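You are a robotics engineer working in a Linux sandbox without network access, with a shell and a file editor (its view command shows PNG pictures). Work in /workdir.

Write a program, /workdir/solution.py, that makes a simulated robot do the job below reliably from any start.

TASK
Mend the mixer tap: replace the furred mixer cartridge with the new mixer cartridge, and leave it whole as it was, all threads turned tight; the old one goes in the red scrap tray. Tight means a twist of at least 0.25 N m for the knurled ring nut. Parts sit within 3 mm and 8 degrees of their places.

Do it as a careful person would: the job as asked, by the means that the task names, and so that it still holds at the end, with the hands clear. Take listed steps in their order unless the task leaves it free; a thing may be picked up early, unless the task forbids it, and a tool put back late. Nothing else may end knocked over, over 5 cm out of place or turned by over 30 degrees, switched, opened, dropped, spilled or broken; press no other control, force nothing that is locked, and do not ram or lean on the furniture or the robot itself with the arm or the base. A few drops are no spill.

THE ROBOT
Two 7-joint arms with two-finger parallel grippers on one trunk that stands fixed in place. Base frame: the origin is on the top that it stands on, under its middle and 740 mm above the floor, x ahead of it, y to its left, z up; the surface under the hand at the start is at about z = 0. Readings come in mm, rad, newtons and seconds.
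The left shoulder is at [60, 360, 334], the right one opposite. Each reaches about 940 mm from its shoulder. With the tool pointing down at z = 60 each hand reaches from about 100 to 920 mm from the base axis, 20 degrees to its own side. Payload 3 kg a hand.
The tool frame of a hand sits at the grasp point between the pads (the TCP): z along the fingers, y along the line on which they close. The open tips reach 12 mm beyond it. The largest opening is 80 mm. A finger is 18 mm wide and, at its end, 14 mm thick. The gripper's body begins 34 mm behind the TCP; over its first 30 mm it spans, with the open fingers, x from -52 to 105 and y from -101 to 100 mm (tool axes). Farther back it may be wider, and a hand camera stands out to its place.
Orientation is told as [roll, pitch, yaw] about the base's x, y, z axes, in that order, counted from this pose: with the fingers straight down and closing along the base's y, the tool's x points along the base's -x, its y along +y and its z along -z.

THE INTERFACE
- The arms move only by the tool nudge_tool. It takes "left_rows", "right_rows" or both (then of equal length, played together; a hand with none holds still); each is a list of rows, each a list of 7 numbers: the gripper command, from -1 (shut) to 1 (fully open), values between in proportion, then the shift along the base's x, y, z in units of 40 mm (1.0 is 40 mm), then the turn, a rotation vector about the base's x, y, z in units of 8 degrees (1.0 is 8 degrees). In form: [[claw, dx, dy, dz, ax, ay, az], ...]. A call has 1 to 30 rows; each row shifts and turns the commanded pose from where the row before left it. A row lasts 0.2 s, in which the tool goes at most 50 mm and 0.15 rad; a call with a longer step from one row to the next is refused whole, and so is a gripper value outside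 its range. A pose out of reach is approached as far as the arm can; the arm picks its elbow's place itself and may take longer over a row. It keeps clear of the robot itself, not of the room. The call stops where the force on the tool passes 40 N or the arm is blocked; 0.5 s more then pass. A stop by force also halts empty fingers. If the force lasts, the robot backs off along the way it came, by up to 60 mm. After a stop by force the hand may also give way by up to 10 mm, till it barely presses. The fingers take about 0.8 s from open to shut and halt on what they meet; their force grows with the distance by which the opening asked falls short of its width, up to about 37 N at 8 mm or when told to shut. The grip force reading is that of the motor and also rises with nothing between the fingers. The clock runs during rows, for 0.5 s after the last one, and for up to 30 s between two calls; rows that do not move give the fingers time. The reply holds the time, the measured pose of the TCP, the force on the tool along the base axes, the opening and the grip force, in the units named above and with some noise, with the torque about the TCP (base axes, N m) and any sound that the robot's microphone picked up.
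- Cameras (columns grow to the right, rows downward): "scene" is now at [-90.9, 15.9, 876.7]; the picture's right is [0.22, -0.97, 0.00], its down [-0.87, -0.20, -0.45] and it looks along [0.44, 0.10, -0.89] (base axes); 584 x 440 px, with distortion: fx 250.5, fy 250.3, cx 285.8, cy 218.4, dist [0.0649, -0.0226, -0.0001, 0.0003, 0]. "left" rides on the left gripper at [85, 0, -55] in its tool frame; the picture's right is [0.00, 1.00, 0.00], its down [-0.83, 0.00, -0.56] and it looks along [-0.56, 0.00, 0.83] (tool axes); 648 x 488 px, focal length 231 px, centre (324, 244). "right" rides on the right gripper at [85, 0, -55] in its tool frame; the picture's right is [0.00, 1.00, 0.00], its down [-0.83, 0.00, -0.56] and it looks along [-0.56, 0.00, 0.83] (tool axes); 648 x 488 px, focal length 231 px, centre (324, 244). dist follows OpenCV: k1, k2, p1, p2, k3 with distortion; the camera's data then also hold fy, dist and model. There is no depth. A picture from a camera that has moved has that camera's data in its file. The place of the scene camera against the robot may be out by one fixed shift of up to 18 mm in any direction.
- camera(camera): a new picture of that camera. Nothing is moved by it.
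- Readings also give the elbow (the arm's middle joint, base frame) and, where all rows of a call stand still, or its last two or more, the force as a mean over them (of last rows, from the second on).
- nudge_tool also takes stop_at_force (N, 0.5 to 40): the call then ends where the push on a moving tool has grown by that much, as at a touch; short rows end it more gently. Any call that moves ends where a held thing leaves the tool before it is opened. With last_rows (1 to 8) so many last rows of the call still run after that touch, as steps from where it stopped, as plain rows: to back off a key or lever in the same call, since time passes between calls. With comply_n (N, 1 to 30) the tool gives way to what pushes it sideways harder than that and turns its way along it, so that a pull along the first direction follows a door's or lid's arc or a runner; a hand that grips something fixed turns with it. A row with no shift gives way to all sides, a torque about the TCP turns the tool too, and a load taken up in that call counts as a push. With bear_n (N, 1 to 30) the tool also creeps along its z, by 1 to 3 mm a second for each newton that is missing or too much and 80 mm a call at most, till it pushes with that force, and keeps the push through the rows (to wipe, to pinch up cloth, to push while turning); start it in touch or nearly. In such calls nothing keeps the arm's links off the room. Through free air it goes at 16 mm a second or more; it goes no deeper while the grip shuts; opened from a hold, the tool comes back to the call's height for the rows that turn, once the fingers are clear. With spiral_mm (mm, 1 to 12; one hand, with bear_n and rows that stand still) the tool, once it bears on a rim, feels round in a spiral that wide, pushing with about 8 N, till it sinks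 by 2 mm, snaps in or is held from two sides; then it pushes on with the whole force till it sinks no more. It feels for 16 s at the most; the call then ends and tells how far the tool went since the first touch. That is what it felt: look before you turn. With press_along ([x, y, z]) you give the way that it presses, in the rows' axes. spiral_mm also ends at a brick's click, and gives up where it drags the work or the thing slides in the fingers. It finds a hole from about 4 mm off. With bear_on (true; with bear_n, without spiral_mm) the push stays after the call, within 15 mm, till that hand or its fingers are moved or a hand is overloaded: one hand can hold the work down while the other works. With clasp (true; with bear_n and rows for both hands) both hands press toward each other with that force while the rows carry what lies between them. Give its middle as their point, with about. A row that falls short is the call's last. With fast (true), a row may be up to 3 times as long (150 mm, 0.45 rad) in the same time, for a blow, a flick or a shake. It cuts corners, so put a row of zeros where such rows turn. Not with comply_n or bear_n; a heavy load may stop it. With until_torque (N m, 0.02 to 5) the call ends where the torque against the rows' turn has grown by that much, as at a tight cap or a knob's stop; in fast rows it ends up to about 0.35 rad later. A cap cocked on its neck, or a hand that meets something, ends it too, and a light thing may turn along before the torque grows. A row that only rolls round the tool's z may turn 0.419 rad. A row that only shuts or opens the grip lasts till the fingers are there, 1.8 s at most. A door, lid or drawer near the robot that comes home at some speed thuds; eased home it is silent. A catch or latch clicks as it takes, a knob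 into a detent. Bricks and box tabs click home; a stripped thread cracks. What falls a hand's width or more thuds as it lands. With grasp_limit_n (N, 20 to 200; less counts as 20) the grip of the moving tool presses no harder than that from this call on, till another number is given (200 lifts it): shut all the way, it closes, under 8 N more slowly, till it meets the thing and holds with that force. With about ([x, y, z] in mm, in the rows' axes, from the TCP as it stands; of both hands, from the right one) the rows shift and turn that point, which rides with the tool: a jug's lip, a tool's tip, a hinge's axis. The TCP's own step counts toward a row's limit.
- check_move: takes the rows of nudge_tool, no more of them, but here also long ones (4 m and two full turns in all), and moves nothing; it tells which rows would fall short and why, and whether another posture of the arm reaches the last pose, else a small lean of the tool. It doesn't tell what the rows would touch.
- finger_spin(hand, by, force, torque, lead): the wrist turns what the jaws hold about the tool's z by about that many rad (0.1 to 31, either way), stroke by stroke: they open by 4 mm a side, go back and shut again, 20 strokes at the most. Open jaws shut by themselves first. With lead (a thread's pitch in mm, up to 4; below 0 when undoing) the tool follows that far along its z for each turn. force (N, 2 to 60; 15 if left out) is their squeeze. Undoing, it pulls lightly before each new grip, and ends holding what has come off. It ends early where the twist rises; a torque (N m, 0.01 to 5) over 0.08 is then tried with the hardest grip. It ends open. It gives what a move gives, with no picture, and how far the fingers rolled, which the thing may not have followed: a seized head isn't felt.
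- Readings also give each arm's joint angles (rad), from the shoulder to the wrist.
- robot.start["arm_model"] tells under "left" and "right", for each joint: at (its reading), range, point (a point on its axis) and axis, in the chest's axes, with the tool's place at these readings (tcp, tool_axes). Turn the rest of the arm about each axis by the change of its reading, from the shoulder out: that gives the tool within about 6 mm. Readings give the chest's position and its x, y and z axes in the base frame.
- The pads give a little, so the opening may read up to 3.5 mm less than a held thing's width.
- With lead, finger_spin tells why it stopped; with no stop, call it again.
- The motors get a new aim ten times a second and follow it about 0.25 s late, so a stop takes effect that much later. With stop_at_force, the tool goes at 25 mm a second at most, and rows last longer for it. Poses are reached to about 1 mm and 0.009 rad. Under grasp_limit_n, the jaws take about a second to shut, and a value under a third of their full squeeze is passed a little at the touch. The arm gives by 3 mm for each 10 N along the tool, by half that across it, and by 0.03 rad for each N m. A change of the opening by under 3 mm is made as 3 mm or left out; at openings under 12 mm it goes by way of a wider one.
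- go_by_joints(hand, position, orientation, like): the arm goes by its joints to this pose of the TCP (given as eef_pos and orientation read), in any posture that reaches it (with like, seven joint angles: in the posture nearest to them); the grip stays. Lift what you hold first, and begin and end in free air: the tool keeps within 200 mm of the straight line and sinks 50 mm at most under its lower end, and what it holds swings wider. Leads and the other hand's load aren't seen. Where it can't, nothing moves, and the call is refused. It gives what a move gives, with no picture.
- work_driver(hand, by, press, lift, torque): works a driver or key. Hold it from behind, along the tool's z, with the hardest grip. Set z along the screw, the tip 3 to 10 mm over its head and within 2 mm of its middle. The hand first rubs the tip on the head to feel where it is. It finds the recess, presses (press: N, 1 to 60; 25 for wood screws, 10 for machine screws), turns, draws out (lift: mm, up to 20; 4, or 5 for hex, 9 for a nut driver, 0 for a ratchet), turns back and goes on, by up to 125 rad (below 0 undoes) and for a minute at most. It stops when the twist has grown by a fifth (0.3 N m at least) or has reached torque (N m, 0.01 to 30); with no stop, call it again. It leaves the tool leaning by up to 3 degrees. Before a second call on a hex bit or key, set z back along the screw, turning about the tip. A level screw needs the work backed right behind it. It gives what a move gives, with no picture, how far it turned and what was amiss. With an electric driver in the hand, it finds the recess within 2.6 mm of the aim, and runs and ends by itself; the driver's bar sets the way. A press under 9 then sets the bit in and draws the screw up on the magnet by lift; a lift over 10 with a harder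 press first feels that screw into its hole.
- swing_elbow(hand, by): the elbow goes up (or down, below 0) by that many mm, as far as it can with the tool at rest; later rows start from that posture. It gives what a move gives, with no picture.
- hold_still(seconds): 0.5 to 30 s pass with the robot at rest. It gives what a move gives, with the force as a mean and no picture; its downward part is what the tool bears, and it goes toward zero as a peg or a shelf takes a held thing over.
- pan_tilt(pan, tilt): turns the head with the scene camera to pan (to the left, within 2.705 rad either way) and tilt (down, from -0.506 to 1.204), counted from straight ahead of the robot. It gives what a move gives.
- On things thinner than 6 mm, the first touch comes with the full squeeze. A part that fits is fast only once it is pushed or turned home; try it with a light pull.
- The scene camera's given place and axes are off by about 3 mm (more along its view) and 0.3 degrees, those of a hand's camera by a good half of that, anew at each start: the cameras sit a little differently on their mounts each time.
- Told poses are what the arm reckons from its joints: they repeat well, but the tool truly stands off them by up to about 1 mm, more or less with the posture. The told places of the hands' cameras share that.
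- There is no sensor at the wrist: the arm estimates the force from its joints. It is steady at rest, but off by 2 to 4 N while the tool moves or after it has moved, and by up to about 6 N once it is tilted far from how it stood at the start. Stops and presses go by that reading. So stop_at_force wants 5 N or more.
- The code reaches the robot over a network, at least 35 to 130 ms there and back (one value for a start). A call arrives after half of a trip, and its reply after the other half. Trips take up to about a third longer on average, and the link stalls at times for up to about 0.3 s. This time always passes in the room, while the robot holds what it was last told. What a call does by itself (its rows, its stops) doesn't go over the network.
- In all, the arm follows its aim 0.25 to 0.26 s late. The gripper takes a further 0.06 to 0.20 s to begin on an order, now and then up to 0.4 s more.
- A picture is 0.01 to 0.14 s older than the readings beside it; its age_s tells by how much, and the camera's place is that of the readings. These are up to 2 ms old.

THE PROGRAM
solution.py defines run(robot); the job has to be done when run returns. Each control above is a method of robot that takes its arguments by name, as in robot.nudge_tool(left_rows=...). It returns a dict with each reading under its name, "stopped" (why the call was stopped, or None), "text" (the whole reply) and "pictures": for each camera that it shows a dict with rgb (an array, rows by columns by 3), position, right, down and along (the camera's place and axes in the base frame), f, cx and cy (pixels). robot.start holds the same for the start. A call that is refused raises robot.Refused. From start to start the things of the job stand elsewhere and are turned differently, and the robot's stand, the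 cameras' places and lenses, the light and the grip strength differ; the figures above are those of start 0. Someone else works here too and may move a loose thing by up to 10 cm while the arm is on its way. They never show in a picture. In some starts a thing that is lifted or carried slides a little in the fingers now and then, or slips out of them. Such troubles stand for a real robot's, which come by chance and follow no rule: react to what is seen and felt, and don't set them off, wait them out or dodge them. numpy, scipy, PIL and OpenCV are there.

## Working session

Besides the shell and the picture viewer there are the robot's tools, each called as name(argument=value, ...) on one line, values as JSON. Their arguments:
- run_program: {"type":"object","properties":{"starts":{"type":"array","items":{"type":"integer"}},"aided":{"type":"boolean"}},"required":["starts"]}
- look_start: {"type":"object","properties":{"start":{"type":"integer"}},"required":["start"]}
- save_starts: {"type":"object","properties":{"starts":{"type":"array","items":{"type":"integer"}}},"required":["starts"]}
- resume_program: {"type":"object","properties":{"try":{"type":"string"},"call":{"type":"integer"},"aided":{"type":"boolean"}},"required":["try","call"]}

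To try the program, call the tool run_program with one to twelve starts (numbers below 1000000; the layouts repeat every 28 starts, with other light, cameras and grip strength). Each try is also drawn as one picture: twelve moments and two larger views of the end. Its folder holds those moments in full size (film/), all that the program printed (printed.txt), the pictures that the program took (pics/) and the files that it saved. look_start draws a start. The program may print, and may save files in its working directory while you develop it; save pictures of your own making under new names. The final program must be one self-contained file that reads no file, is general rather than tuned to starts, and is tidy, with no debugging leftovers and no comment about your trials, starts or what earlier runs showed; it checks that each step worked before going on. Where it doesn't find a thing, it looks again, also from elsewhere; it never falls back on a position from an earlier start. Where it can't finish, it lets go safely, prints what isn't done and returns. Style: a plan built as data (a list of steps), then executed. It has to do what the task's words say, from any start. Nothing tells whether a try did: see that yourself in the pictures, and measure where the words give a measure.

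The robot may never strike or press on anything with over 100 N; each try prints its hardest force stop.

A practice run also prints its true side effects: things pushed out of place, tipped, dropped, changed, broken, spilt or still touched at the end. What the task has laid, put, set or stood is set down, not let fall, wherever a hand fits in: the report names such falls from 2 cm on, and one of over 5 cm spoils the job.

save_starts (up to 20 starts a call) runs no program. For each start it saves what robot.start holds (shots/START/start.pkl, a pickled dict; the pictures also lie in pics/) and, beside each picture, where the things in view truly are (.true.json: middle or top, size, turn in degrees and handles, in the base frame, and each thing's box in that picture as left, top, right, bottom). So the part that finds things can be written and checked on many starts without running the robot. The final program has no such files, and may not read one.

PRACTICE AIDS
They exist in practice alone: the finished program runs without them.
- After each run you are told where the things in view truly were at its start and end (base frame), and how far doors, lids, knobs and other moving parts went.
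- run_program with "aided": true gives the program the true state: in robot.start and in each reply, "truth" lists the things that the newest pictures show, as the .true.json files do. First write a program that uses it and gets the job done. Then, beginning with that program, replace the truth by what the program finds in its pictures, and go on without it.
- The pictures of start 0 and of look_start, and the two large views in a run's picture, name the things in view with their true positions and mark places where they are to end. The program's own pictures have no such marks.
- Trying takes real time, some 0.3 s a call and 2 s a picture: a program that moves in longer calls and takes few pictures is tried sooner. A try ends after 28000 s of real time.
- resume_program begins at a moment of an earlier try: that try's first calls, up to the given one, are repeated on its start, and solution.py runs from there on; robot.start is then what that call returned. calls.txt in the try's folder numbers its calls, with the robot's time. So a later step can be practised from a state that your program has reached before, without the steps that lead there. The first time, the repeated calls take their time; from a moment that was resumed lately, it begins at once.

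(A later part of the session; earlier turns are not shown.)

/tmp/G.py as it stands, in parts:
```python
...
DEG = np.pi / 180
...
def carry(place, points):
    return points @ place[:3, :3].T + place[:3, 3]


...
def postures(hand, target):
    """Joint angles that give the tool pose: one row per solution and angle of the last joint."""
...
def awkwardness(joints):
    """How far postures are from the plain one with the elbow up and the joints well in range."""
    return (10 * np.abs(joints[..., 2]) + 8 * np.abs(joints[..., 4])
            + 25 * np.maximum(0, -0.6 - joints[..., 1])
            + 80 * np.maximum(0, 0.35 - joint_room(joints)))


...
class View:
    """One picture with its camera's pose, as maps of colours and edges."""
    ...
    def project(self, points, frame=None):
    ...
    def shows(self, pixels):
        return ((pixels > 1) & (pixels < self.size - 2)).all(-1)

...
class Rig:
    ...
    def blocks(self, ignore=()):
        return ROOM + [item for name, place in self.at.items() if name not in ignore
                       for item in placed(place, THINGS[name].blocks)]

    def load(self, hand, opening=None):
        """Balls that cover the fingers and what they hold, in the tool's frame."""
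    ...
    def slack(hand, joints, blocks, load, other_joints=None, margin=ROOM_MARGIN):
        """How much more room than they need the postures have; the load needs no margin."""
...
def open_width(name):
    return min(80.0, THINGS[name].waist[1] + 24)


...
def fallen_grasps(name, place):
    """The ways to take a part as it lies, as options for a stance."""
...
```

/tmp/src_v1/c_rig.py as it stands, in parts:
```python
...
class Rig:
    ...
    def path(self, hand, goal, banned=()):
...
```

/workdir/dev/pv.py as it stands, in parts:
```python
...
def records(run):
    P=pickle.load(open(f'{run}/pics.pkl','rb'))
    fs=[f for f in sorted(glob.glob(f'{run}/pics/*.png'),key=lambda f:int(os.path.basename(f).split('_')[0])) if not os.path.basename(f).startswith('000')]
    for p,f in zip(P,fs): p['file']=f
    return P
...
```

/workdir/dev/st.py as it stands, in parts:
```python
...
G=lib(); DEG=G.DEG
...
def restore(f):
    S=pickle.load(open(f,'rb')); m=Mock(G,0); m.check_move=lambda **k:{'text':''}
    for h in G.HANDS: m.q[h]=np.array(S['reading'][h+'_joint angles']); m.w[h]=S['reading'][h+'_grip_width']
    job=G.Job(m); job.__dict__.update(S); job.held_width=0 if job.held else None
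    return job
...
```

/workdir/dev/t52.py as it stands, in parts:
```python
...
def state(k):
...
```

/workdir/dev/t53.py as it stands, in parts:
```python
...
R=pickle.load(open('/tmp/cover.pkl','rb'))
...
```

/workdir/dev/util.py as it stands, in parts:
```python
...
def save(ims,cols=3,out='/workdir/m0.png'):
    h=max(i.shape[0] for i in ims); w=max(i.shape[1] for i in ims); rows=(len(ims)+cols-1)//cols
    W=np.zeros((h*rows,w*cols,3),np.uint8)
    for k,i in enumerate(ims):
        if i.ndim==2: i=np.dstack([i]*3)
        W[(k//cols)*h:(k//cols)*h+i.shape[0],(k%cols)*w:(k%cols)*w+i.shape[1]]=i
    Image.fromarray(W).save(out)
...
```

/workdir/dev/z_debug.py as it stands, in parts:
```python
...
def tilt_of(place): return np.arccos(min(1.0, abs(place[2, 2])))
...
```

```bash
cd /workdir && cat > dev/t54.py <<'E'
import sys; sys.path.insert(0,'/workdir/dev')
from t53 import *
def best(job,name,p,opts):
    b=(-99,'no ik')
    for hand,hold,bonus in opts:
        T=p@hold; Q=G.postures(hand,T)
        if not len(Q): continue
        Q=Q[np.argsort(G.awkwardness(Q))[:120:3]]
        s=job.slack(hand,Q,job.blocks((name,)),job.load(hand,G.open_width(name)),None,1.0); k=s.argmax()
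        if s[k]>b[0]: b=(s[k],f'{hand[0]} tilt{G.tilt_of(T)/DEG:.0f} '+' '.join(why(job,hand,Q[k],(name,),G.open_width(name)).split()[:4]))
    return b
for name,sel in (('ring',0),('ring',1),('lever',1),('nut',1)):
  print(name,sel); n=0
  for k in (0,2,6,8,14,20):
    job=state(k); job.mounted=[m for m in job.mounted if m!=name]
    for p,ok in R[k][name]:
        if ok or (abs(p[2,2])>.7)!=sel or n>17: continue
        n+=1; job.at[name]=p; s,t=best(job,name,p,G.fallen_grasps(name,p)); print('  ',k,p[:2,3].round(),G.carry(np.linalg.inv(job.at['tap']),p[:3,3])[:2].round(),round(s),t)
E
time OMP_NUM_THREADS=1 timeout 570 python dev/t54.py
```

```text
ring 0
   0 [-36.  74.] [212.  33.] -32 l tilt0 trunk-28/44 tap-10/32 foot80/0 leaflet80/0
   0 [ 14. 245.] [ 118. -119.] -51 l tilt53 ownfoot-47/37 tap29/36 old cartridge30/20
   0 [ 14. 181.] [136. -58.] -5 l tilt28 trunk-1/36 tap-0/44 ownfoot12/37 foot80/0
   0 [178.  59.] [  8. 102.] -16 l tilt28 scrap tray-16/48 tap-5/42 old
   2 [-35. 146.] [172.   0.] -5 l tilt0 tap-4/44 trunk3/42 ownfoot15/32 ownshoulder78/0
   2 [88. 14.] [ 77. 153.] -2 l tilt40 trunk2/36 scrap tray35/32 tap38/37
   2 [261.  62.] [-102.  139.] -7 r tilt20 scrap tray-7/49 tap5/42 old
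   2 [-14.  77.] [165.  72.] -26 l tilt50 trunk-22/48 tap42/50 ownfoot75/36 foot80/0
   6 [261.  92.] [-115.   98.] -7 l tilt20 lever-7/48 scrap tray-3/50 tap36/49
   6 [283. 291.] [-137. -101.] -1 l tilt50 leaflet3/50 new cartridge7/32 ownfoot17/32
   6 [319. 248.] [-174.  -58.] -8 r tilt20 lever-7/37 old cartridge3/25 leaflet5/47
   6 [-22. 192.] [167.  -2.] -3 r tilt22 tap-2/33 foot2/37 trunk15/36 old
   6 [237. 314.] [ -92. -124.] -5 r tilt20 foot-1/37 leaflet4/42 new cartridge23/46
   6 [-12. 184.] [158.   6.] -13 l tilt20 tap-13/50 ownfoot20/44 trunk32/46 old
   6 [ 74. 109.] [71. 81.] -15 r tilt28 tap-15/47 trunk-6/37 old cartridge6/36
   8 [314. 175.] [-127.    2.] -22 l tilt53 tap-21/42 leaflet-6/37 old cartridge12/36
   8 [ -8. 228.] [ 173. -126.] -42 l tilt20 ownfoot-38/42 tap16/46 trunk23/27 ownshoulder39/0
   8 [75. 18.] [143.  97.] -9 r tilt40 scrap tray-8/44 tap-8/36 trunk7/46
ring 1
   0 [ 15. 106.] [154.  15.] -1 r tilt45 tap3/50 trunk3/42 foot35/32 leaflet80/0
   0 [ 57. 248.] [  77. -111.] -13 r tilt30 tap-12/46 trunk-6/23 foot-4/44 old
   2 [ 3. 68.] [150.  84.] -10 r tilt30 trunk-5/24 tap-1/35 old cartridge34/36
   8 [206. 242.] [-38. -88.] -2 l tilt0 tap-2/47 old cartridge8/46 ownfoot16/44
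   14 [194. 319.] [  43. -169.] -7 r tilt15 new cartridge-6/32 foot-3/44 nut-0/46
   20 [56. 74.] [163.  79.] -6 l tilt15 tap-5/32 trunk-2/44 old cartridge46/26
   20 [204. 330.] [  48. -194.] -1 l tilt15 new cartridge-0/46 ownfoot6/44 tap45/37
   20 [279. -58.] [-75. 181.] 0 r tilt15 scrap tray-0/47 leaflet17/42 tap62/46
lever 1
   0 [-32. 226.] [ 168. -113.] -4 l tilt60 ownfoot3/49 tap7/37 trunk12/29 foot80/0
   0 [ 43. 161.] [112. -31.] -7 l tilt60 ownfoot-3/36 trunk6/32 tap8/49 old
   0 [87. 43.] [101.  94.] -2 l tilt44 tap-2/47 trunk2/36 scrap tray3/44
   0 [91. 35.] [ 98. 103.] -7 l tilt60 trunk-3/50 scrap tray-2/33 tap0/47
   2 [-28. 165.] [162. -17.] 11 l tilt18 tap12/44 ownfoot20/32 trunk20/36 foot80/0
   2 [ 14. 157.] [122.  -1.] -2 l tilt30 ownfoot2/36 trunk3/32 tap4/46 old
   2 [-32. 206.] [157. -58.] -2 l tilt5 ownfoot2/44 tap9/46 old cartridge44/36
   6 [-34. 160.] [180.  30.] -1 r tilt45 foot3/37 trunk23/42 tap32/46 leaflet80/0
   8 [238. 355.] [ -97. -191.] -6 r tilt15 arm-15/0 foot-2/32 new cartridge-2/49
   8 [31. 77.] [172.  29.] -12 r tilt45 trunk-8/48 tap-7/37 foot31/29 arm40/0
   8 [ 80. 123.] [113.  -4.] -3 r tilt45 tap-3/49 trunk10/42 foot17/32 arm35/0
   8 [310.   3.] [-81. 168.] -1 l tilt34 scrap tray-1/49 shroud0/44 leaflet12/37
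   14 [ 95. -12.] [ 42. 177.] -4 l tilt60 trunk2/46 scrap tray7/32 tap34/37
   14 [54. 74.] [105. 107.] -5 r tilt15 trunk-1/44 tap-1/46 old cartridge18/36
   14 [61. 66.] [ 97. 112.] -20 r tilt30 tap-19/32 trunk1/35 old cartridge20/29
   14 [54. 93.] [111.  89.] -2 r tilt5 tap-2/47 trunk3/37 old cartridge9/36
   20 [110. 140.] [118.   6.] -1 r tilt30 tap0/34 trunk7/36 foot27/32 old
   20 [107. 163.] [123. -17.] -7 r tilt30 arm-11/0 tap-5/50 foot-3/43 post1/30
nut 1
   0 [212. -50.] [  4. 216.] 0 r tilt15 scrap tray-0/50 shroud40/42 trunk61/46
   2 [34. 96.] [114.  63.] -19 r tilt15 trunk-15/44 tap-13/46 old cartridge25/46
   2 [  3. 115.] [141.  38.] -3 l tilt15 trunk1/44 tap2/32 old cartridge27/32
   6 [  4. 102.] [141.  88.] -1 l tilt30 tap0/33 trunk9/46 old cartridge33/29
   6 [-17. 237.] [163. -47.] -14 l tilt15 tap-10/35 ownfoot-10/44 old cartridge34/25
   6 [-68. 160.] [214.  30.] 31 l tilt0 trunk35/36 tap37/36 ownfoot46/32 old
   6 [220. -14.] [-75. 204.] -3 l tilt30 scrap tray-3/50 lever66/37 foot80/0
   6 [ -4. 233.] [150. -43.] -16 r tilt15 tap-15/33 foot-6/44 trunk-4/22 old
   6 [ 19. 127.] [127.  63.] -5 r tilt15 tap-5/47 trunk8/32 old cartridge21/36
   8 [ 91. 229.] [  77. -104.] -13 r tilt15 tap-12/32 foot-7/36 old cartridge-2/32
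   8 [ 60. 173.] [120. -57.] -5 r tilt15 arm-8/0 tap-5/49 old cartridge16/32
   14 [108.  -1.] [ 33. 163.] -3 l tilt60 scrap tray2/32 trunk15/46 tap23/37
   14 [ 91. -38.] [ 38. 203.] -3 l tilt60 trunk7/46 scrap tray9/32 foot52/29
   20 [176. 263.] [  67. -125.] -8 r tilt30 tap-2/47 foot-1/49 old cartridge10/36
   20 [102. 165.] [129. -18.] 5 l tilt45 ownfoot9/42 tap10/48 trunk12/32 leaflet51/16
   20 [172. 244.] [  69. -105.] -10 r tilt15 foot-6/46 old cartridge-3/27 tap17/48
   20 [90.  4.] [121. 143.] -5 r tilt60 scrap tray-4/44 trunk-1/46 tap13/48
real	1m42.091s
user	1m41.823s
sys	0m0.193s
```

```bash
cd /workdir && grep -E "^    examine|FAILED|>> recover" runs/049_start1021/log.txt | cut -c1-140 | head -40; grep -E "^    examine|FAILED|>> recover|>> hand" runs/049_start1015/log.txt | cut -c1-140 | head -40;  grep -E "^    examine|FAILED|>> recover|>> hand" runs/049_start1022/log.txt | cut -c1-200 | head -40; grep -n "PIC scene" runs/049_start1021/log.txt | head; ls runs/049_start1021/pics | grep scene
```

```text
FAILED Failure('the old cartridge has left the fingers') ['scrap:1931', 'fetch:1600', 'pick_up:1484', 'rise:1437', 'move:891', 'push_on:882'
>> recover old cartridge
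    examine near [232.4 93.1 70.0 h0.0 t0.0] -> [227.7 161.2 37.3 h-48.9 t86.6] up-0.06 score 0.95 37.6s
    examine near [270.0 150.0 0.0 h0.0 t0.0] -> [253.0 134.9 32.0 h155.8 t88.3] up-0.03 score 0.68 31.4s
    examine near [350.0 -120.0 0.0 h0.0 t0.0] -> [340.0 -180.2 22.7 h-153.2 t83.3] up-0.12 score 0.73 38.1s
    examine near [400.0 -230.0 0.0 h0.0 t0.0] -> [352.9 -140.3 21.3 h-32.1 t70.0] up0.34 score 0.59 28.9s
    examine near [480.0 -220.0 0.0 h0.0 t0.0] -> [478.8 -232.1 30.5 h-126.7 t88.8] up-0.02 score 0.67 35.6s
    examine near [200.0 80.0 0.0 h0.0 t0.0] -> [216.9 65.9 19.4 h-161.3 t63.4] up0.45 score 0.98 36.0s
    examine near [270.0 90.0 0.0 h0.0 t0.0] -> [293.1 133.5 21.6 h-136.0 t85.5] up0.08 score 0.79 37.0s
    examine near [140.0 90.0 0.0 h0.0 t0.0] -> [165.3 107.5 43.3 h-40.0 t63.4] up-0.45 score 0.85 36.7s
    examine near [330.0 90.0 0.0 h0.0 t0.0] -> [411.1 66.9 25.7 h166.4 t87.1] up0.05 score 0.87 36.6s
    examine near [330.0 150.0 0.0 h0.0 t0.0] -> [354.2 114.6 19.8 h56.6 t49.9] up0.64 score 0.79 37.2s
FAILED Failure('the old cartridge is not to be found') ['recover:1854', 'locate:1834']
>> recover old cartridge
    examine near [232.4 93.1 70.0 h0.0 t0.0] -> [232.7 91.7 67.8 h-167.6 t2.2] up1.00 score 0.91 30.5s
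    examine near [200.0 190.0 0.0 h0.0 t0.0] -> [254.9 244.2 16.0 h-36.3 t89.8] up-0.00 score 1.56 20.3s
FAILED Failure('no arm can get there') ['recover:1863', 'stand_up:1841', 'pick_up:1471', 'hover:1416', 'approach:1121']
>> recover old cartridge
    examine near [254.9 244.2 0.0 h0.0 t0.0] -> [254.5 244.3 17.3 h-34.8 t88.3] up-0.03 score 1.42 21.6s
FAILED Failure('no arm can get there') ['recover:1863', 'stand_up:1841', 'pick_up:1471', 'hover:1416', 'approach:1121']
>> recover old cartridge
    examine near [254.5 244.3 0.0 h0.0 t0.0] -> [254.9 244.3 16.6 h-31.7 t89.4] up-0.01 score 1.36 22.0s
FAILED Failure('no arm can get there') ['recover:1863', 'stand_up:1841', 'pick_up:1471', 'hover:1416', 'approach:1121']
>> recover old cartridge
    examine near [254.9 244.3 0.0 h0.0 t0.0] -> [254.3 244.4 16.6 h-119.7 t89.1] up-0.02 score 1.44 18.1s
FAILED Failure('no arm can get there') ['recover:1863', 'stand_up:1841', 'pick_up:1471', 'hover:1416', 'approach:1121']
>> recover old cartridge
    examine near [254.3 244.4 0.0 h0.0 t0.0] -> [254.4 243.9 16.5 h-117.0 t88.9] up-0.02 score 1.40 20.7s
FAILED Failure('no arm can get there') ['recover:1863', 'stand_up:1841', 'pick_up:1471', 'hover:1416', 'approach:1121']
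>> recover old cartridge
    examine near [254.4 243.9 0.0 h0.0 t0.0] -> [254.6 244.3 17.2 h-120.4 t88.7] up-0.02 score 1.35 22.2s
FAILED Failure('no arm can get there') ['recover:1863', 'stand_up:1841', 'pick_up:1471', 'hover:1416', 'approach:1121']
FAILED Failure('the lever has left the fingers') ['install:1944', 'put_on:1634', 'hover:1416', 'approach:1119', 'get_to:1109', 'reach:1095',
>> recover lever
    examine near [299.5 131.2 0.0 h0.0 t0.0] -> [256.8 118.2 23.8 h-5.5 t89.5] up-0.01 score 1.05 37.6s
    examine near [257.7 132.2 0.0 h0.0 t0.0] -> [257.4 118.7 24.2 h1.0 t89.2] up0.01 score 1.03 25.8s
    examine near [270.0 130.0 0.0 h0.0 t0.0] -> [255.7 118.0 23.8 h2.7 t89.8] up-0.00 score 1.26 37.7s
    examine near [257.2 131.9 0.0 h0.0 t0.0] -> [256.1 118.1 23.7 h4.7 t89.9] up-0.00 score 1.25 34.7s
    examine near [170.0 -30.0 0.0 h0.0 t0.0] -> [169.1 -55.9 20.4 h0.6 t42.3] up0.74 score 0.75 42.7s
    examine near [260.0 380.0 0.0 h0.0 t0.0] -> [261.7 341.6 20.6 h4.0 t78.6] up0.20 score 0.87 40.0s
    examine near [290.0 440.0 0.0 h0.0 t0.0] -> [268.0 402.1 29.1 h71.1 t59.9] up0.50 score 0.81 42.7s
    examine near [360.0 100.0 0.0 h0.0 t0.0] -> [402.7 133.7 35.0 h-100.8 t87.8] up0.04 score 0.86 42.3s
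    examine near [370.0 160.0 0.0 h0.0 t0.0] -> [376.5 210.7 27.3 h77.9 t87.4] up-0.04 score 0.95 39.9s
    examine near [240.0 190.0 0.0 h0.0 t0.0] -> [196.0 228.8 26.0 h178.0 t85.2] up0.08 score 0.80 37.2s
    examine near [360.0 40.0 0.0 h0.0 t0.0] -> [386.0 56.2 27.2 h95.7 t64.4] up-0.43 score 0.96 39.1s
    examine near [380.0 220.0 0.0 h0.0 t0.0] -> [375.5 258.7 19.4 h111.7 t48.6] up0.66 score 0.88 36.9s
    examine near [294.4 -174.8 0.0 h0.0 t0.0] -> [314.4 -157.7 29.3 h169.4 t5.5] up-1.00 score 1.37 21.9s
>> hand_over
FAILED Failure('the ring is not to be seen') ['install:1943', 'fetch:1600', 'pick_up:1474', 'line_up:1432', 'sight:1253']
FAILED Failure('no arm can get there') ['install:1943', 'fetch:1600', 'pick_up:1471', 'hover:1416', 'approach:1121']
9:#8 PIC scene 
708:#214 PIC scene 
4260:#334 PIC scene 
000_scene.json
000_scene.png
010_scene.json
010_scene.png
249_scene.json
249_scene.png
380_scene.json
380_scene.png
```

```bash
cd /workdir && cat src/b2_vision.py
```

```text
# --------------------------------------------------------------------------------- vision

def ramp(values, low, high):
    return np.clip((values - low) / (high - low), 0, 1)


class View:
    """One picture with its camera's pose, as maps of colours and edges."""

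    def __init__(self, picture, mount, arms=(), whites=None):
        self.arms = arms  # blocks that stand for the arms in the picture
        self.told = pose(*picture['position'])
        self.told[:3, :3] = np.column_stack([picture[key] for key in ('right', 'down', 'along')])
        self.frame = self.told @ mount
        self.focal = np.array([picture['f'], picture.get('fy', picture['f'])])
        self.centre = np.array([picture['cx'], picture['cy']]) - 0.5
        self.distortion = picture.get('dist')
        self.light = np.log(np.asarray(picture['rgb'], np.float32) + 8)
        self.size = np.array(self.light.shape[1::-1])
        self.glare = np.median(picture['rgb'], -1) > 248
        # The robot's own white shell sets the white balance: the palm fills a hand picture's foot.
        shell = (self.light[-20:].reshape(-1, 3) if whites is None
                 else self.sample(self.light, self.project(whites)))
        self.light -= np.median(shell, 0)
        self.cache = {}

    def project(self, points, frame=None):
        frame = self.frame if frame is None else frame
        local = (points - frame[:3, 3]) @ frame[:3, :3]
        flat = np.clip(local[..., :2] / np.maximum(local[..., 2:], 1e-3), -30, 30)
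        if self.distortion is not None:
            k1, k2, p1, p2, k3 = self.distortion
            x, y = flat[..., :1], flat[..., 1:]
            r2 = np.minimum(x * x + y * y, 2.5)
            flat = (flat * (1 + r2 * (k1 + r2 * (k2 + r2 * k3)) + 2 * (p1 * y + p2 * x))
                    + r2 * (p2, p1))
        return flat * self.focal + self.centre

    def shows(self, pixels):
        return ((pixels > 1) & (pixels < self.size - 2)).all(-1)

    def sample(self, image, pixels):
        columns, rows = np.moveaxis(np.clip(np.rint(pixels), 0, self.size - 1).astype(int), -1, 0)
        return image[rows, columns]

    def smooth_sample(self, image, pixels):
        rows_columns = np.moveaxis(pixels[..., ::-1], -1, 0)
        return map_coordinates(image, rows_columns, order=1, mode='nearest')

    def in_sight(self, points, blocks):
        """Which points are in the picture and not behind one of the blocks."""
        hidden = np.zeros(self.glare.shape, np.uint8)
        for frame, half, radius in blocks:
            corners = carry(frame, (np.array(list(np.ndindex(2, 2, 2))) * 2 - 1) * (half + radius))
            cv2.fillConvexPoly(hidden, cv2.convexHull(self.project(corners).astype(np.int32)), 1)
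        pixels = self.project(points)
        return self.shows(pixels) & (self.sample(hidden, pixels) == 0)

    def has(self, colour, points):
        return self.sample(self.layer(colour), self.project(points))

    def layer(self, name, blur=0.0):
        """A map of how much each pixel has a colour, or (complex) of the edges' directions."""
        if (name, blur) not in self.cache:
            if blur:
                sharp = self.layer(name)
                channels = sharp.view(np.float32).reshape(*sharp.shape, -1)
                blurred = cv2.GaussianBlur(channels, (0, 0), blur)
                self.cache[name, blur] = blurred.view(sharp.dtype).reshape(sharp.shape)
            else:
                self.cache[name, blur] = self.edge_map() if name == 'edges' else self.colour(name)
        return self.cache[name, blur]

    def colour(self, name):
        if name.startswith('no '):
            return 1 - self.layer(name[3:])
        red, green, blue = np.moveaxis(cv2.GaussianBlur(self.light, (0, 0), 0.7), -1, 0)
        warm, cold = red - green, blue - green
        return {
            'green': ramp(-warm, 0.08, 0.16) * ramp(-cold, -0.08, 0.02),
            'red': ramp(warm, 0.25, 0.45) * ramp(cold, -0.5, -0.35) * ramp(-cold, -0.35, -0.2),
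            'blue': ramp(cold, 0.2, 0.4) * ramp(-warm, 0.0, 0.12),
            'brass': ramp(-cold, 0.3, 0.5) * ramp(-warm, -0.6, -0.45),
            'white': ramp(-np.hypot(warm, cold), -0.13, -0.07) * ramp(green, -0.7, -0.4),
            'table': np.maximum(ramp(-np.hypot(warm - 0.05, cold + 0.14), -0.12, -0.08)
                                * ramp(green, -1.0, -0.7), self.glare),
        }[name].astype(np.float32)

    def edge_map(self):
        soft = cv2.GaussianBlur(self.light, (0, 0), 0.8)
        slope = (cv2.Sobel(soft, -1, 1, 0) + 1j * cv2.Sobel(soft, -1, 0, 1)) / 8
        strength = (np.abs(slope) ** 2).mean(-1)
        return ((slope ** 2).mean(-1) / (strength + 0.02 ** 2)).astype(np.complex64)

    def outline(self, edges, place):
        """The points of a thing's edges that face the camera, their pixels and pixel normals."""
        eye = carry(np.linalg.inv(place), self.frame[:3, 3]) - edges[:, 0]
        first, second = ((edges[:, k] * eye).sum(1) > 0 for k in (2, 3))
        sharp = (edges[:, 2] * edges[:, 3]).sum(1) < 0.9
        edges = edges[(first != second) | (first & sharp)]
        pixels = self.project(carry(place, edges[:, 0]))
        along = self.project(carry(place, edges[:, 0] + edges[:, 1])) - pixels
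        normals = along[:, ::-1] * (1, -1) / (np.linalg.norm(along, axis=1, keepdims=True) + 1e-9)
        shown = self.shows(pixels)
        return edges[shown], pixels[shown], normals[shown]

    def edge_matches(self, edges, place, reach, inside=None):
        """Where, within `reach` pixels across each edge, the picture has an edge; and how clear."""
        edges, pixels, normals = self.outline(edges, place)
        offsets = np.arange(-reach - 1, reach + 1.1, 0.5)
        probes = pixels[:, None] + offsets[:, None] * normals[:, None]
        sideways = (normals[:, ::-1] * (1, -1))[:, None]
        profile = np.stack([np.mean([self.smooth_sample(channel, probes + k * sideways)
                                     for k in (-1, 0, 1)], 0)
                            for channel in np.moveaxis(np.exp(self.light / 2), -1, 0)], -1)
        rise = np.linalg.norm(profile[:, 2:] - profile[:, :-2], axis=-1)
        rise /= profile[:, 1:-1].mean((1, 2))[:, None]
        offsets, probes = offsets[1:-1], probes[:, 1:-1]
        appeal = rise * np.exp(-(offsets / (1.5 * reach)) ** 2)
        if inside:
            before, after = (self.smooth_sample(self.layer(inside), probes + k * normals[:, None])
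                             for k in (-3, 3))
            appeal *= np.abs(before - after) > 0.6
        appeal[:, 1:-1] *= (rise[:, 1:-1] >= rise[:, 2:]) & (rise[:, 1:-1] > rise[:, :-2])
        rows, best = np.arange(len(edges)), appeal[:, 1:-1].argmax(1) + 1
        low, peak, high = (rise[rows, best + k] for k in (-1, 0, 1))
        shift = offsets[best] + 0.25 * np.clip((high - low) / (2 * peak - low - high + 1e-9), -1, 1)
        clear = ramp(appeal[rows, best], 0.02, 0.07)
        return edges[:, 0], pixels + shift[:, None] * normals, normals, clear


def fit_edges(views, edges, place, freedom, reaches=(5, 3, 2, 1.5), inside=None, mount=None):
    """Move a thing's pose till its edges lie on those of the pictures.

    `freedom` is how far each shift and turn in base axes may be off; `mount` is the same
    for the camera's seat, which is then corrected too. Returns the pose, the camera's correction
    and the share of the edges that were found.
    """
    spread = np.r_[freedom, np.zeros(6) if mount is None else mount]
    free, values = spread > 0, np.zeros(12)

    def misses(guess, matches):
        values[free] = guess * spread[free]
        moved, seat = stepped(place, values[:6]), twisted(values[6:])
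        return np.concatenate([
            ((view.project(carry(moved, points), frame @ seat) - found) * normals).sum(1)
            for view, frame, (points, found, normals, _) in zip(views, frames, matches)])

    frames, guess = [view.frame for view in views], np.zeros(free.sum())
    for reach in reaches:
        matches = [view.edge_matches(edges, stepped(place, values[:6]), reach, inside)
                   for view in views]
        clear = np.concatenate([match[3] for match in matches])
        if clear.sum() < 8:
            return place, np.eye(4), 0.0
        scale = reach / 4

        def residuals(trial):
            miss = misses(trial, matches) / scale
            return np.r_[np.sign(miss) * np.sqrt(clear * np.log1p(miss ** 2)), trial]

        guess = least_squares(residuals, guess, max_nfev=12).x
        miss = misses(guess, matches)
        for view, frame in zip(views, frames):
            view.frame = frame @ twisted(values[6:])
    return stepped(place, values[:6]), twisted(values[6:]), np.mean(clear * (np.abs(miss) < 0.8))


def best_fit(views, edges, starts, freedom, reaches=(5, 3, 2, 1.5), inside=None):
    """Fit from several starting poses, the first being the likeliest; return pose and quality."""
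    fits = [fit_edges(views, edges, start, freedom, reaches, inside) for start in starts]
    return max(enumerate(fits), key=lambda item: item[1][2] + 0.03 * (item[0] == 0))[1][::2]


def likeness(view, thing, base, guesses, step, outline):
    """How well a thing matches a picture at each guess (x, y, heading); 1 is perfect."""
    def pixels_of(points):
        points = carry(base, points)
        level = (points[:, 0] + 1j * points[:, 1]) * np.exp(1j * guesses[:, 2:])
        return view.project(np.stack([level.real + guesses[:, :1], level.imag + guesses[:, 1:2],
                                      points[:, 2] + 0 * level.real], -1))

    def open_to_view(points):
        """For each guess, which of its points the thing does not hide itself."""
        balls, eye = np.array(thing.tall), view.frame[:3, 3] - base[:3, 3]
        level = (eye[:2] - guesses[:, :2]) @ (1, 1j) * np.exp(-1j * guesses[:, 2])
        eyes = np.c_[level.real, level.imag, eye[2] + 0 * level.real] @ base[:3, :3]
        rays = eyes[:, None] - points
        rays /= np.linalg.norm(rays, axis=-1, keepdims=True)
        ahead = balls[:, :3] - points[:, None]
        least = np.sqrt(np.maximum((ahead ** 2).sum(-1) - balls[:, 3] ** 2, 0))
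        return (ahead @ rays.transpose(1, 2, 0) < least[..., None]).all(1).T

    depth = view.frame[2, 3] * 1.2
    blur = round(0.35 * step * view.focal[0] / depth, 1)
    scores = []
    for colour, points in thing.spots:
        pixels = pixels_of(points)
        match = view.sample(view.layer(colour, blur), pixels) * view.shows(pixels)
        shown = open_to_view(points) + 0.01 if thing.tall and colour == thing.colour else None
        scores.append(np.average(match, 1, shown))
    if outline is not None:
        pixels = pixels_of(outline[:, 0])
        along = (pixels_of(outline[:, 0] + outline[:, 1]) - pixels) @ (1, 1j)
        direction = -np.conj(along) ** 2 / (np.abs(along) ** 2 + 1e-9)
        match = (view.sample(view.layer('edges', blur), pixels) * direction).real
        match = (match * view.shows(pixels)).sum(1) / (len(outline) or 1)
        scores += [np.maximum(1.5 * match, 0)] * 2
    return np.prod(np.add(scores, 0.05) / 1.05, 0) ** (1 / len(scores))


def search(views, thing, near, extent, sweep, edges=False, allowed=None):
    """The pose at which a thing best matches the pictures, and how well it does.

    It is looked for within a square round the pose `near`, and turned by up to `sweep` either way.
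    """
    size = max(np.linalg.norm(half[:2]) + radius + np.linalg.norm(frame[:2, 3])
               for frame, half, radius in thing.blocks)
    step = thing.grain * (1 if edges or thing.grain > 10 else 2)
    turn = min(2 * step / size, 0.5) if sweep else 0.0
    span = np.arange(-extent, extent + step / 2, step)
    headings = np.arange(turn / 2 - sweep, sweep, turn) if turn else [0.0]
    guesses = np.stack(np.meshgrid(span, span, headings), -1).reshape(-1, 3) + (*near[:2, 3], 0)
    if allowed is not None:
        guesses = guesses[allowed(guesses[:, :2])]
    base, outlines, wide = pose(*-near[:2, 3]) @ near, [None] * len(views), sweep or extent > 60
    if edges:
        upper = thing.edges[(thing.edges[:, 2:] @ base[2, :3]).max(1) > 0.5]
        outlines = [upper if wide else view.outline(thing.edges, near)[0] for view in views]
        outlines = [line[::len(line) // 50 + 1] if len(line) else upper for line in outlines]
    moves = np.unique((np.array(list(np.ndindex(3, 3, 3))) - 1) * (1, 1, turn > 0), axis=0)
    for _ in range(4):
        scores = np.concatenate([
            np.mean([likeness(view, thing, base, chunk, step, outline)
                     for view, outline in zip(views, outlines)], 0)
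            for chunk in np.array_split(guesses, len(guesses) // 20000 + 1)])
        order = np.argsort(-scores)[:150 if wide else 8]
        (x, y, heading), score = guesses[order[0]], scores[order[0]]
        step, turn = step / 2, turn / 2
        guesses = (guesses[order, None] + moves * (step, step, turn)).reshape(-1, 3)
        guesses = np.unique(guesses.round(4), axis=0)
    return pose(x, y, 0, heading) @ base, score
```

```bash
cd /workdir && cat > /tmp/q.py <<'E'
import sys; sys.path.insert(0,'/workdir/dev')
from st import *
d='/workdir/runs/049_start1021/'
job=restore(d+'state2.pkl')
V=[G.View(load(d+f'pics/{n}_scene'),job.mounts['scene'],[],G.WHITE_SHELL) for n in ('010','249','380')]
ims=[]
for n,v in zip(('010','249','380'),V):
    im=load(d+f'pics/{n}_scene')['rgb'][80:330,130:450]; ims.append(cv2.resize(im,None,fx=2,fy=2,interpolation=cv2.INTER_CUBIC))
ims.append(np.zeros((5,5),np.uint8))
for v in V[1:]:
    ch=np.abs(cv2.GaussianBlur(v.light-V[0].light,(0,0),1.2)).max(-1)
    ims.append(cv2.resize((np.clip(ch/0.5,0,1)*255).astype(np.uint8)[80:330,130:450],None,fx=2,fy=2))
save(ims,3)
E
OMP_NUM_THREADS=1 python /tmp/q.py
```

```text
(no output)
```

View /workdir/m0.png

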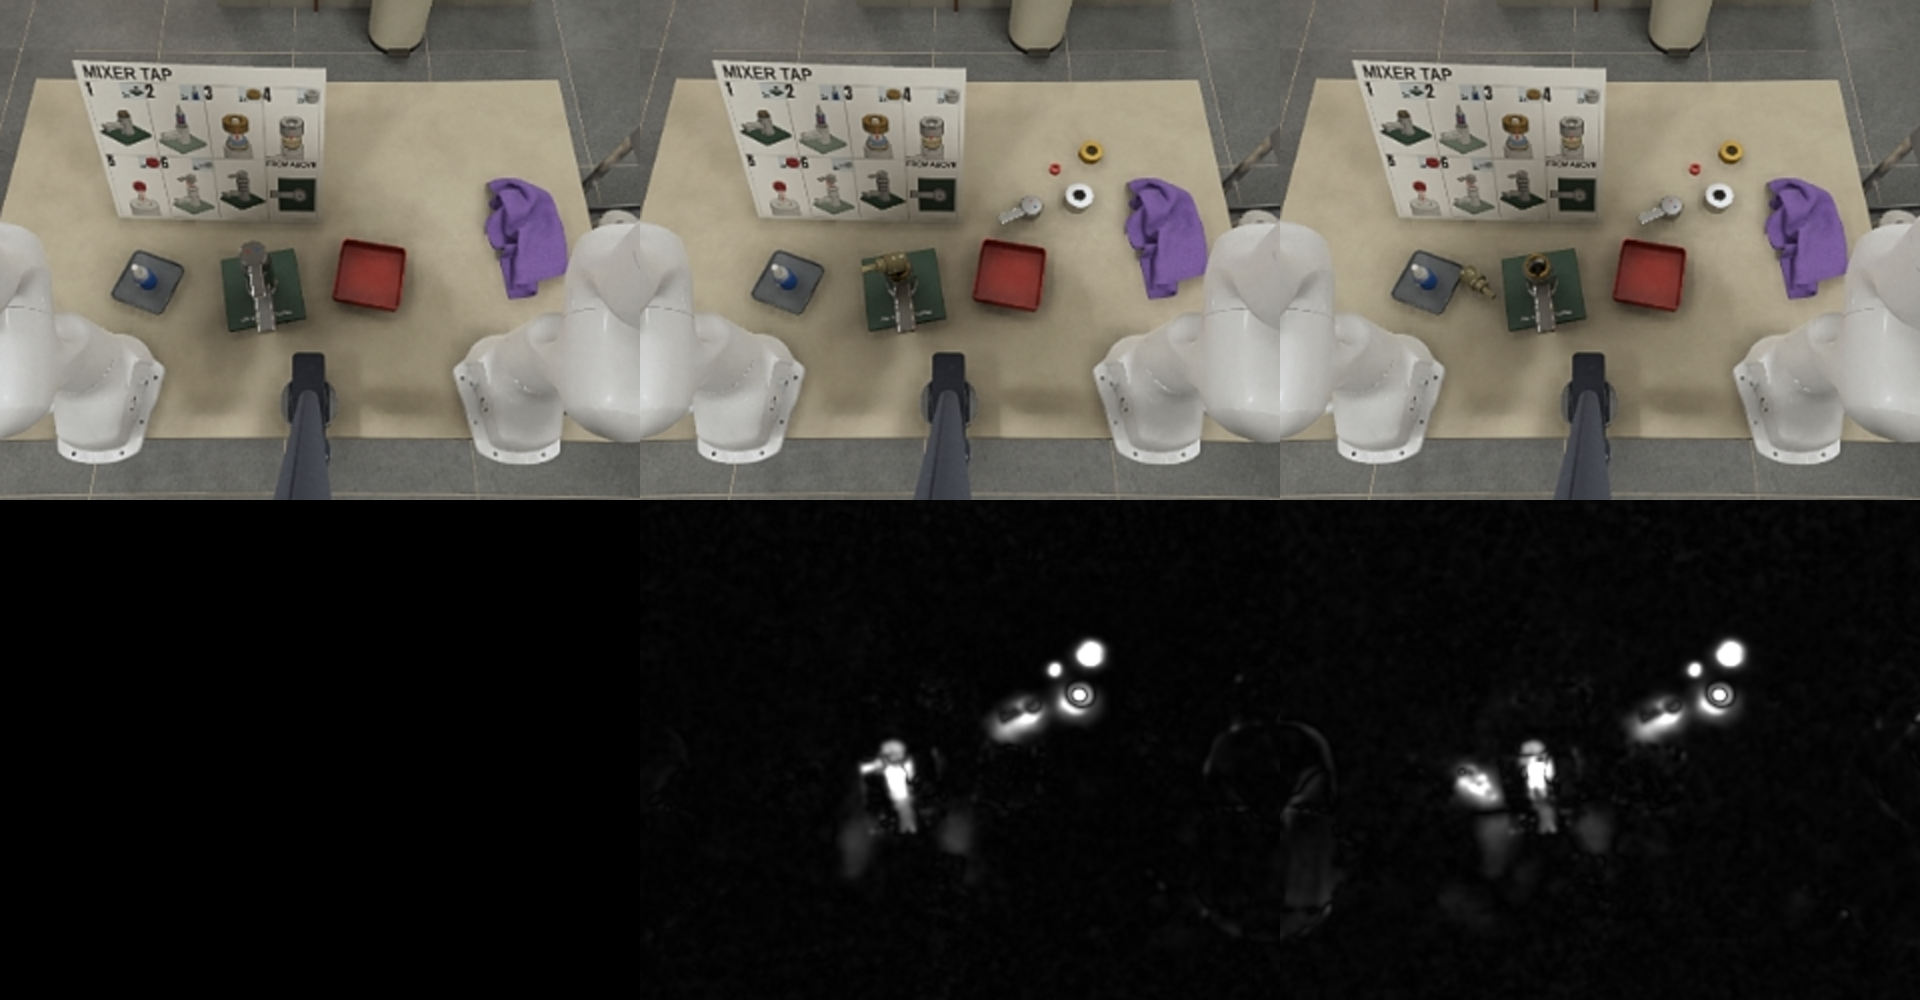

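```bash
cd /workdir && grep -n -E "heard|STOP" runs/049_start1021/log.txt | tail -12 | cut -c1-330; grep -n -E "^    examine" runs/049_start1021/log.txt | cut -c1-60 | head -13; sed -n '/left the fingers/,$p' runs/049_start1021/log.txt | grep -E "^#" | head -12 | cut -c1-220
```

```text
80:#42 nudge r g0 d[  0.     0.   -36.66] r[0. 0. 0.] n19 stop_at_force=7.0 -> t72.1 p[ 400.4 -169.4   16.9] o[  0.06  -1.09 158.48] F[ 2.3 -0.3  1.3] M0.22 w47.5  STOP stopped in row 18 (right hand): the force on the tool changed by as much as was asked; the commanded pose now lies on the row's line, as far along as the tool go
81:#43 nudge r g0 d[ 0.    0.   -7.16] r[0. 0. 0.] n4 stop_at_force=7.0 -> t73.3 p[ 399.9 -169.3   16.8] o[ -0.11  -1.2  158.59] F[0.3 0.9 2.2] M0.2 w47.5  STOP stopped in row 3 (right hand): the force on the tool changed by as much as was asked; the commanded pose now lies on the row's line, as far along as the tool got
128:#65 nudge r g0 d[  0.     0.   -37.39] r[0. 0. 0.] n19 stop_at_force=7.0 -> t110.6 p[ 500.8 -229.    12.8] o[  0.11   0.   166.62] F[2.1 1.2 0.5] M0.2 w22.5  STOP stopped in row 18 (right hand): the force on the tool changed by as much as was asked; the commanded pose now lies on the row's line, as far along as the tool got
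129:#66 nudge r g0 d[ 0.    0.   -6.99] r[0. 0. 0.] n4 stop_at_force=7.0 -> t111.7 p[ 500.8 -229.6   12.9] o[  0.11   0.   166.62] F[1.7 0.2 1.1] M0.26 w22.5  STOP stopped in row 3 (right hand): the force on the tool changed by as much as was asked; the commanded pose now lies on the row's line, as far along as the tool got
164:#85 nudge r g0 d[ 0.   0.  39.8] r[0. 0. 0.] n10  -> t136.1 p[231.3  93.6 162.2] o[  -0.11    0.11 -150.  ] F[ 0.7 -0.7  0.8] M0.07 w54.6  heard: pop 
177:#91 nudge r g0 d[  0.     0.   -37.32] r[0. 0. 0.] n19 stop_at_force=7.0 -> t154.7 p[ 420.  -268.4   31.5] o[ -0.23   0.11 139.4 ] F[ 1.4 -0.7  1.9] M0.06 w54.4  STOP stopped in row 18 (right hand): the force on the tool changed by as much as was asked; the commanded pose now lies on the row's line, as far along as the tool 
178:#92 nudge r g0 d[ 0.    0.   -7.12] r[0. 0. 0.] n4 stop_at_force=7.0 -> t155.8 p[ 420.  -268.3   31.5] o[ -0.23   0.11 139.4 ] F[ 2.6 -1.   1.6] M0.09 w54.4  STOP stopped in row 3 (right hand): the force on the tool changed by as much as was asked; the commanded pose now lies on the row's line, as far along as the tool got
261:#154 nudge r g0 d[ 0.  0. 10.] r[0. 0. 0.] n3 stop_at_force=8 -> t273.7 p[232.   93.7 122.9] o[ -0.11   0.17 -90.41] F[2.5 0.2 1. ] M0.2 w48.1  STOP stopped in row 2 (right hand): the force on the tool changed by as much as was asked; the commanded pose now lies on the row's line, as far along as the tool got
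298:#178 nudge r g0 d[  0.     0.   -37.09] r[0. 0. 0.] n19 stop_at_force=7.0 -> t323.5 p[ 539.5 -308.5   19.1] o[  0.4    0.   169.02] F[ 1.7 -0.3  1.9] M0.1 w48.1  STOP stopped in row 18 (right hand): the force on the tool changed by as much as was asked; the commanded pose now lies on the row's line, as far along as the tool 
299:#179 nudge r g0 d[ 0.    0.   -7.39] r[0. 0. 0.] n4 stop_at_force=7.0 -> t324.7 p[ 539.6 -309.    18.9] o[  0.17   0.   169.08] F[ 0.9 -1.1  0.2] M0.09 w48.1  STOP stopped in row 3 (right hand): the force on the tool changed by as much as was asked; the commanded pose now lies on the row's line, as far along as the tool got
334:#198 nudge r g0 d[ 0.   0.  33.5] r[0. 0. 0.] n2  -> t351.4 p[232.7  93.2 215.2] o[   0.11   -0.17 -169.88] F[ 1.2 -0.6 -0.5] M0.11 w0.0  STOP stopped in row 2 (right hand): the held thing left the tool; the commanded pose is now the measured one
702:    examine near [232.4 93.1 70.0 h0.0 t0.0] -> [227.7 1
1058:    examine near [270.0 150.0 0.0 h0.0 t0.0] -> [253.0 
1416:    examine near [350.0 -120.0 0.0 h0.0 t0.0] -> [340.0
1752:    examine near [400.0 -230.0 0.0 h0.0 t0.0] -> [352.9
2109:    examine near [480.0 -220.0 0.0 h0.0 t0.0] -> [478.8
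2472:    examine near [200.0 80.0 0.0 h0.0 t0.0] -> [216.9 6
2834:    examine near [270.0 90.0 0.0 h0.0 t0.0] -> [293.1 1
3185:    examine near [140.0 90.0 0.0 h0.0 t0.0] -> [165.3 1
3537:    examine near [330.0 90.0 0.0 h0.0 t0.0] -> [411.1 6
3888:    examine near [330.0 150.0 0.0 h0.0 t0.0] -> [354.2 
4251:    examine near [232.4 93.1 70.0 h0.0 t0.0] -> [232.7 
4451:    examine near [200.0 190.0 0.0 h0.0 t0.0] -> [254.9 
4642:    examine near [254.9 244.2 0.0 h0.0 t0.0] -> [254.5 
#199 nudge r g24 d[0. 0. 0.] r[0. 0. 0.] n1  -> t352.6 p[232.7  93.2 215.1] o[   0.11   -0.17 -169.88] F[ 1.1 -0.6 -0.5] M0.11 w24.0  
#200 go_by r  -> t355.5 p[245.7 100.3 214.8] o[   0.11   -0.17 -150.  ] F[-0.1 -0.8  2.2] M0.05 w24.0 q[ 1.11  0.02  0.07  2.38 -0.    0.75 -2.48] 
#202 PIC right 
#203 go_by r  -> t360.8 p[232.3  17.4 204.6] o[ 0.    0.   89.78] F[ 2.6  0.8 -1.4] M0.19 w24.0 q[ 1.11 -0.19  0.04  2.65  0.01  0.68 -0.43] 
#205 PIC right 
#206 go_by r  -> t365.6 p[157.3  93.7 204.8] o[0.06 0.   0.11] F[2.7 0.3 0.1] M0.07 w24.0 q[ 1.06 -0.05  0.3   2.5   0.02  0.69  1.34] 
#208 PIC right 
#209 go_by r  -> t399.0 p[ 573.2 -231.9  410. ] o[ -0.17   0.17 -21.31] F[ 1.3 -0.7  2.2] M0.12 w24.0 q[ 0.04 -0.1   0.19  1.98  0.02  1.26  0.6 ] 
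#210 go_by r  -> t401.2 p[ 565.8 -480.1  505.4] o[ -0.46  -0.29 -30.6 ] F[ 3.6 -1.8 -0.7] M0.09 w24.0 q[-0.38 -0.13  0.14  1.77  0.01  1.5   0.29] 
#211 go_by r  -> t403.0 p[ 341.5 -732.2  635.7] o[ -0.4   -0.11 -44.18] F[ 1.7 -1.1  0.3] M0.13 w24.0 q[-1.04 -0.16  0.11  1.46  0.01  1.84 -0.16] 
#212 go_by r  -> t405.8 p[ -51.  -664.5  780. ] o[ -0.11   0.23 -64.11] F[ 3.1 -0.8 -0.5] M0.09 w24.0 q[-1.81 -0.2  -0.07  1.   -0.02  2.34 -0.78] 
#213 pan_t r  -> t406.9 p[ -50.8 -664.7  780. ] o[ -0.11   0.23 -64.11] F[ 2.9 -0.5 -0.8] M0.1 w24.0  
```

```bash
cd /workdir && cat > /tmp/q.py <<'E'
import sys; sys.path.insert(0,'/workdir/dev')
from st import *
d='/workdir/runs/049_start1021/'
fs=sorted(f for f in glob.glob(d+'pics/*.png') if 'scene' not in f and 225<int(os.path.basename(f)[:3])<380)
job=restore(d+'state2.pkl'); ims=[]
for f in fs:
    p=load(f); v=G.View(p,np.eye(4)); c=v.project(np.array([232.,93,115]))
    if not v.shows(c): continue
    im=cv2.getRectSubPix(p['rgb'],(160,160),tuple(c)); im=cv2.resize(im,(240,240)); cv2.putText(im,os.path.basename(f)[:5],(3,15),0,.6,(255,255,0),2); ims.append(im)
save(ims,7); print(len(ims))
E
OMP_NUM_THREADS=1 python /tmp/q.py
```

```text
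26
```

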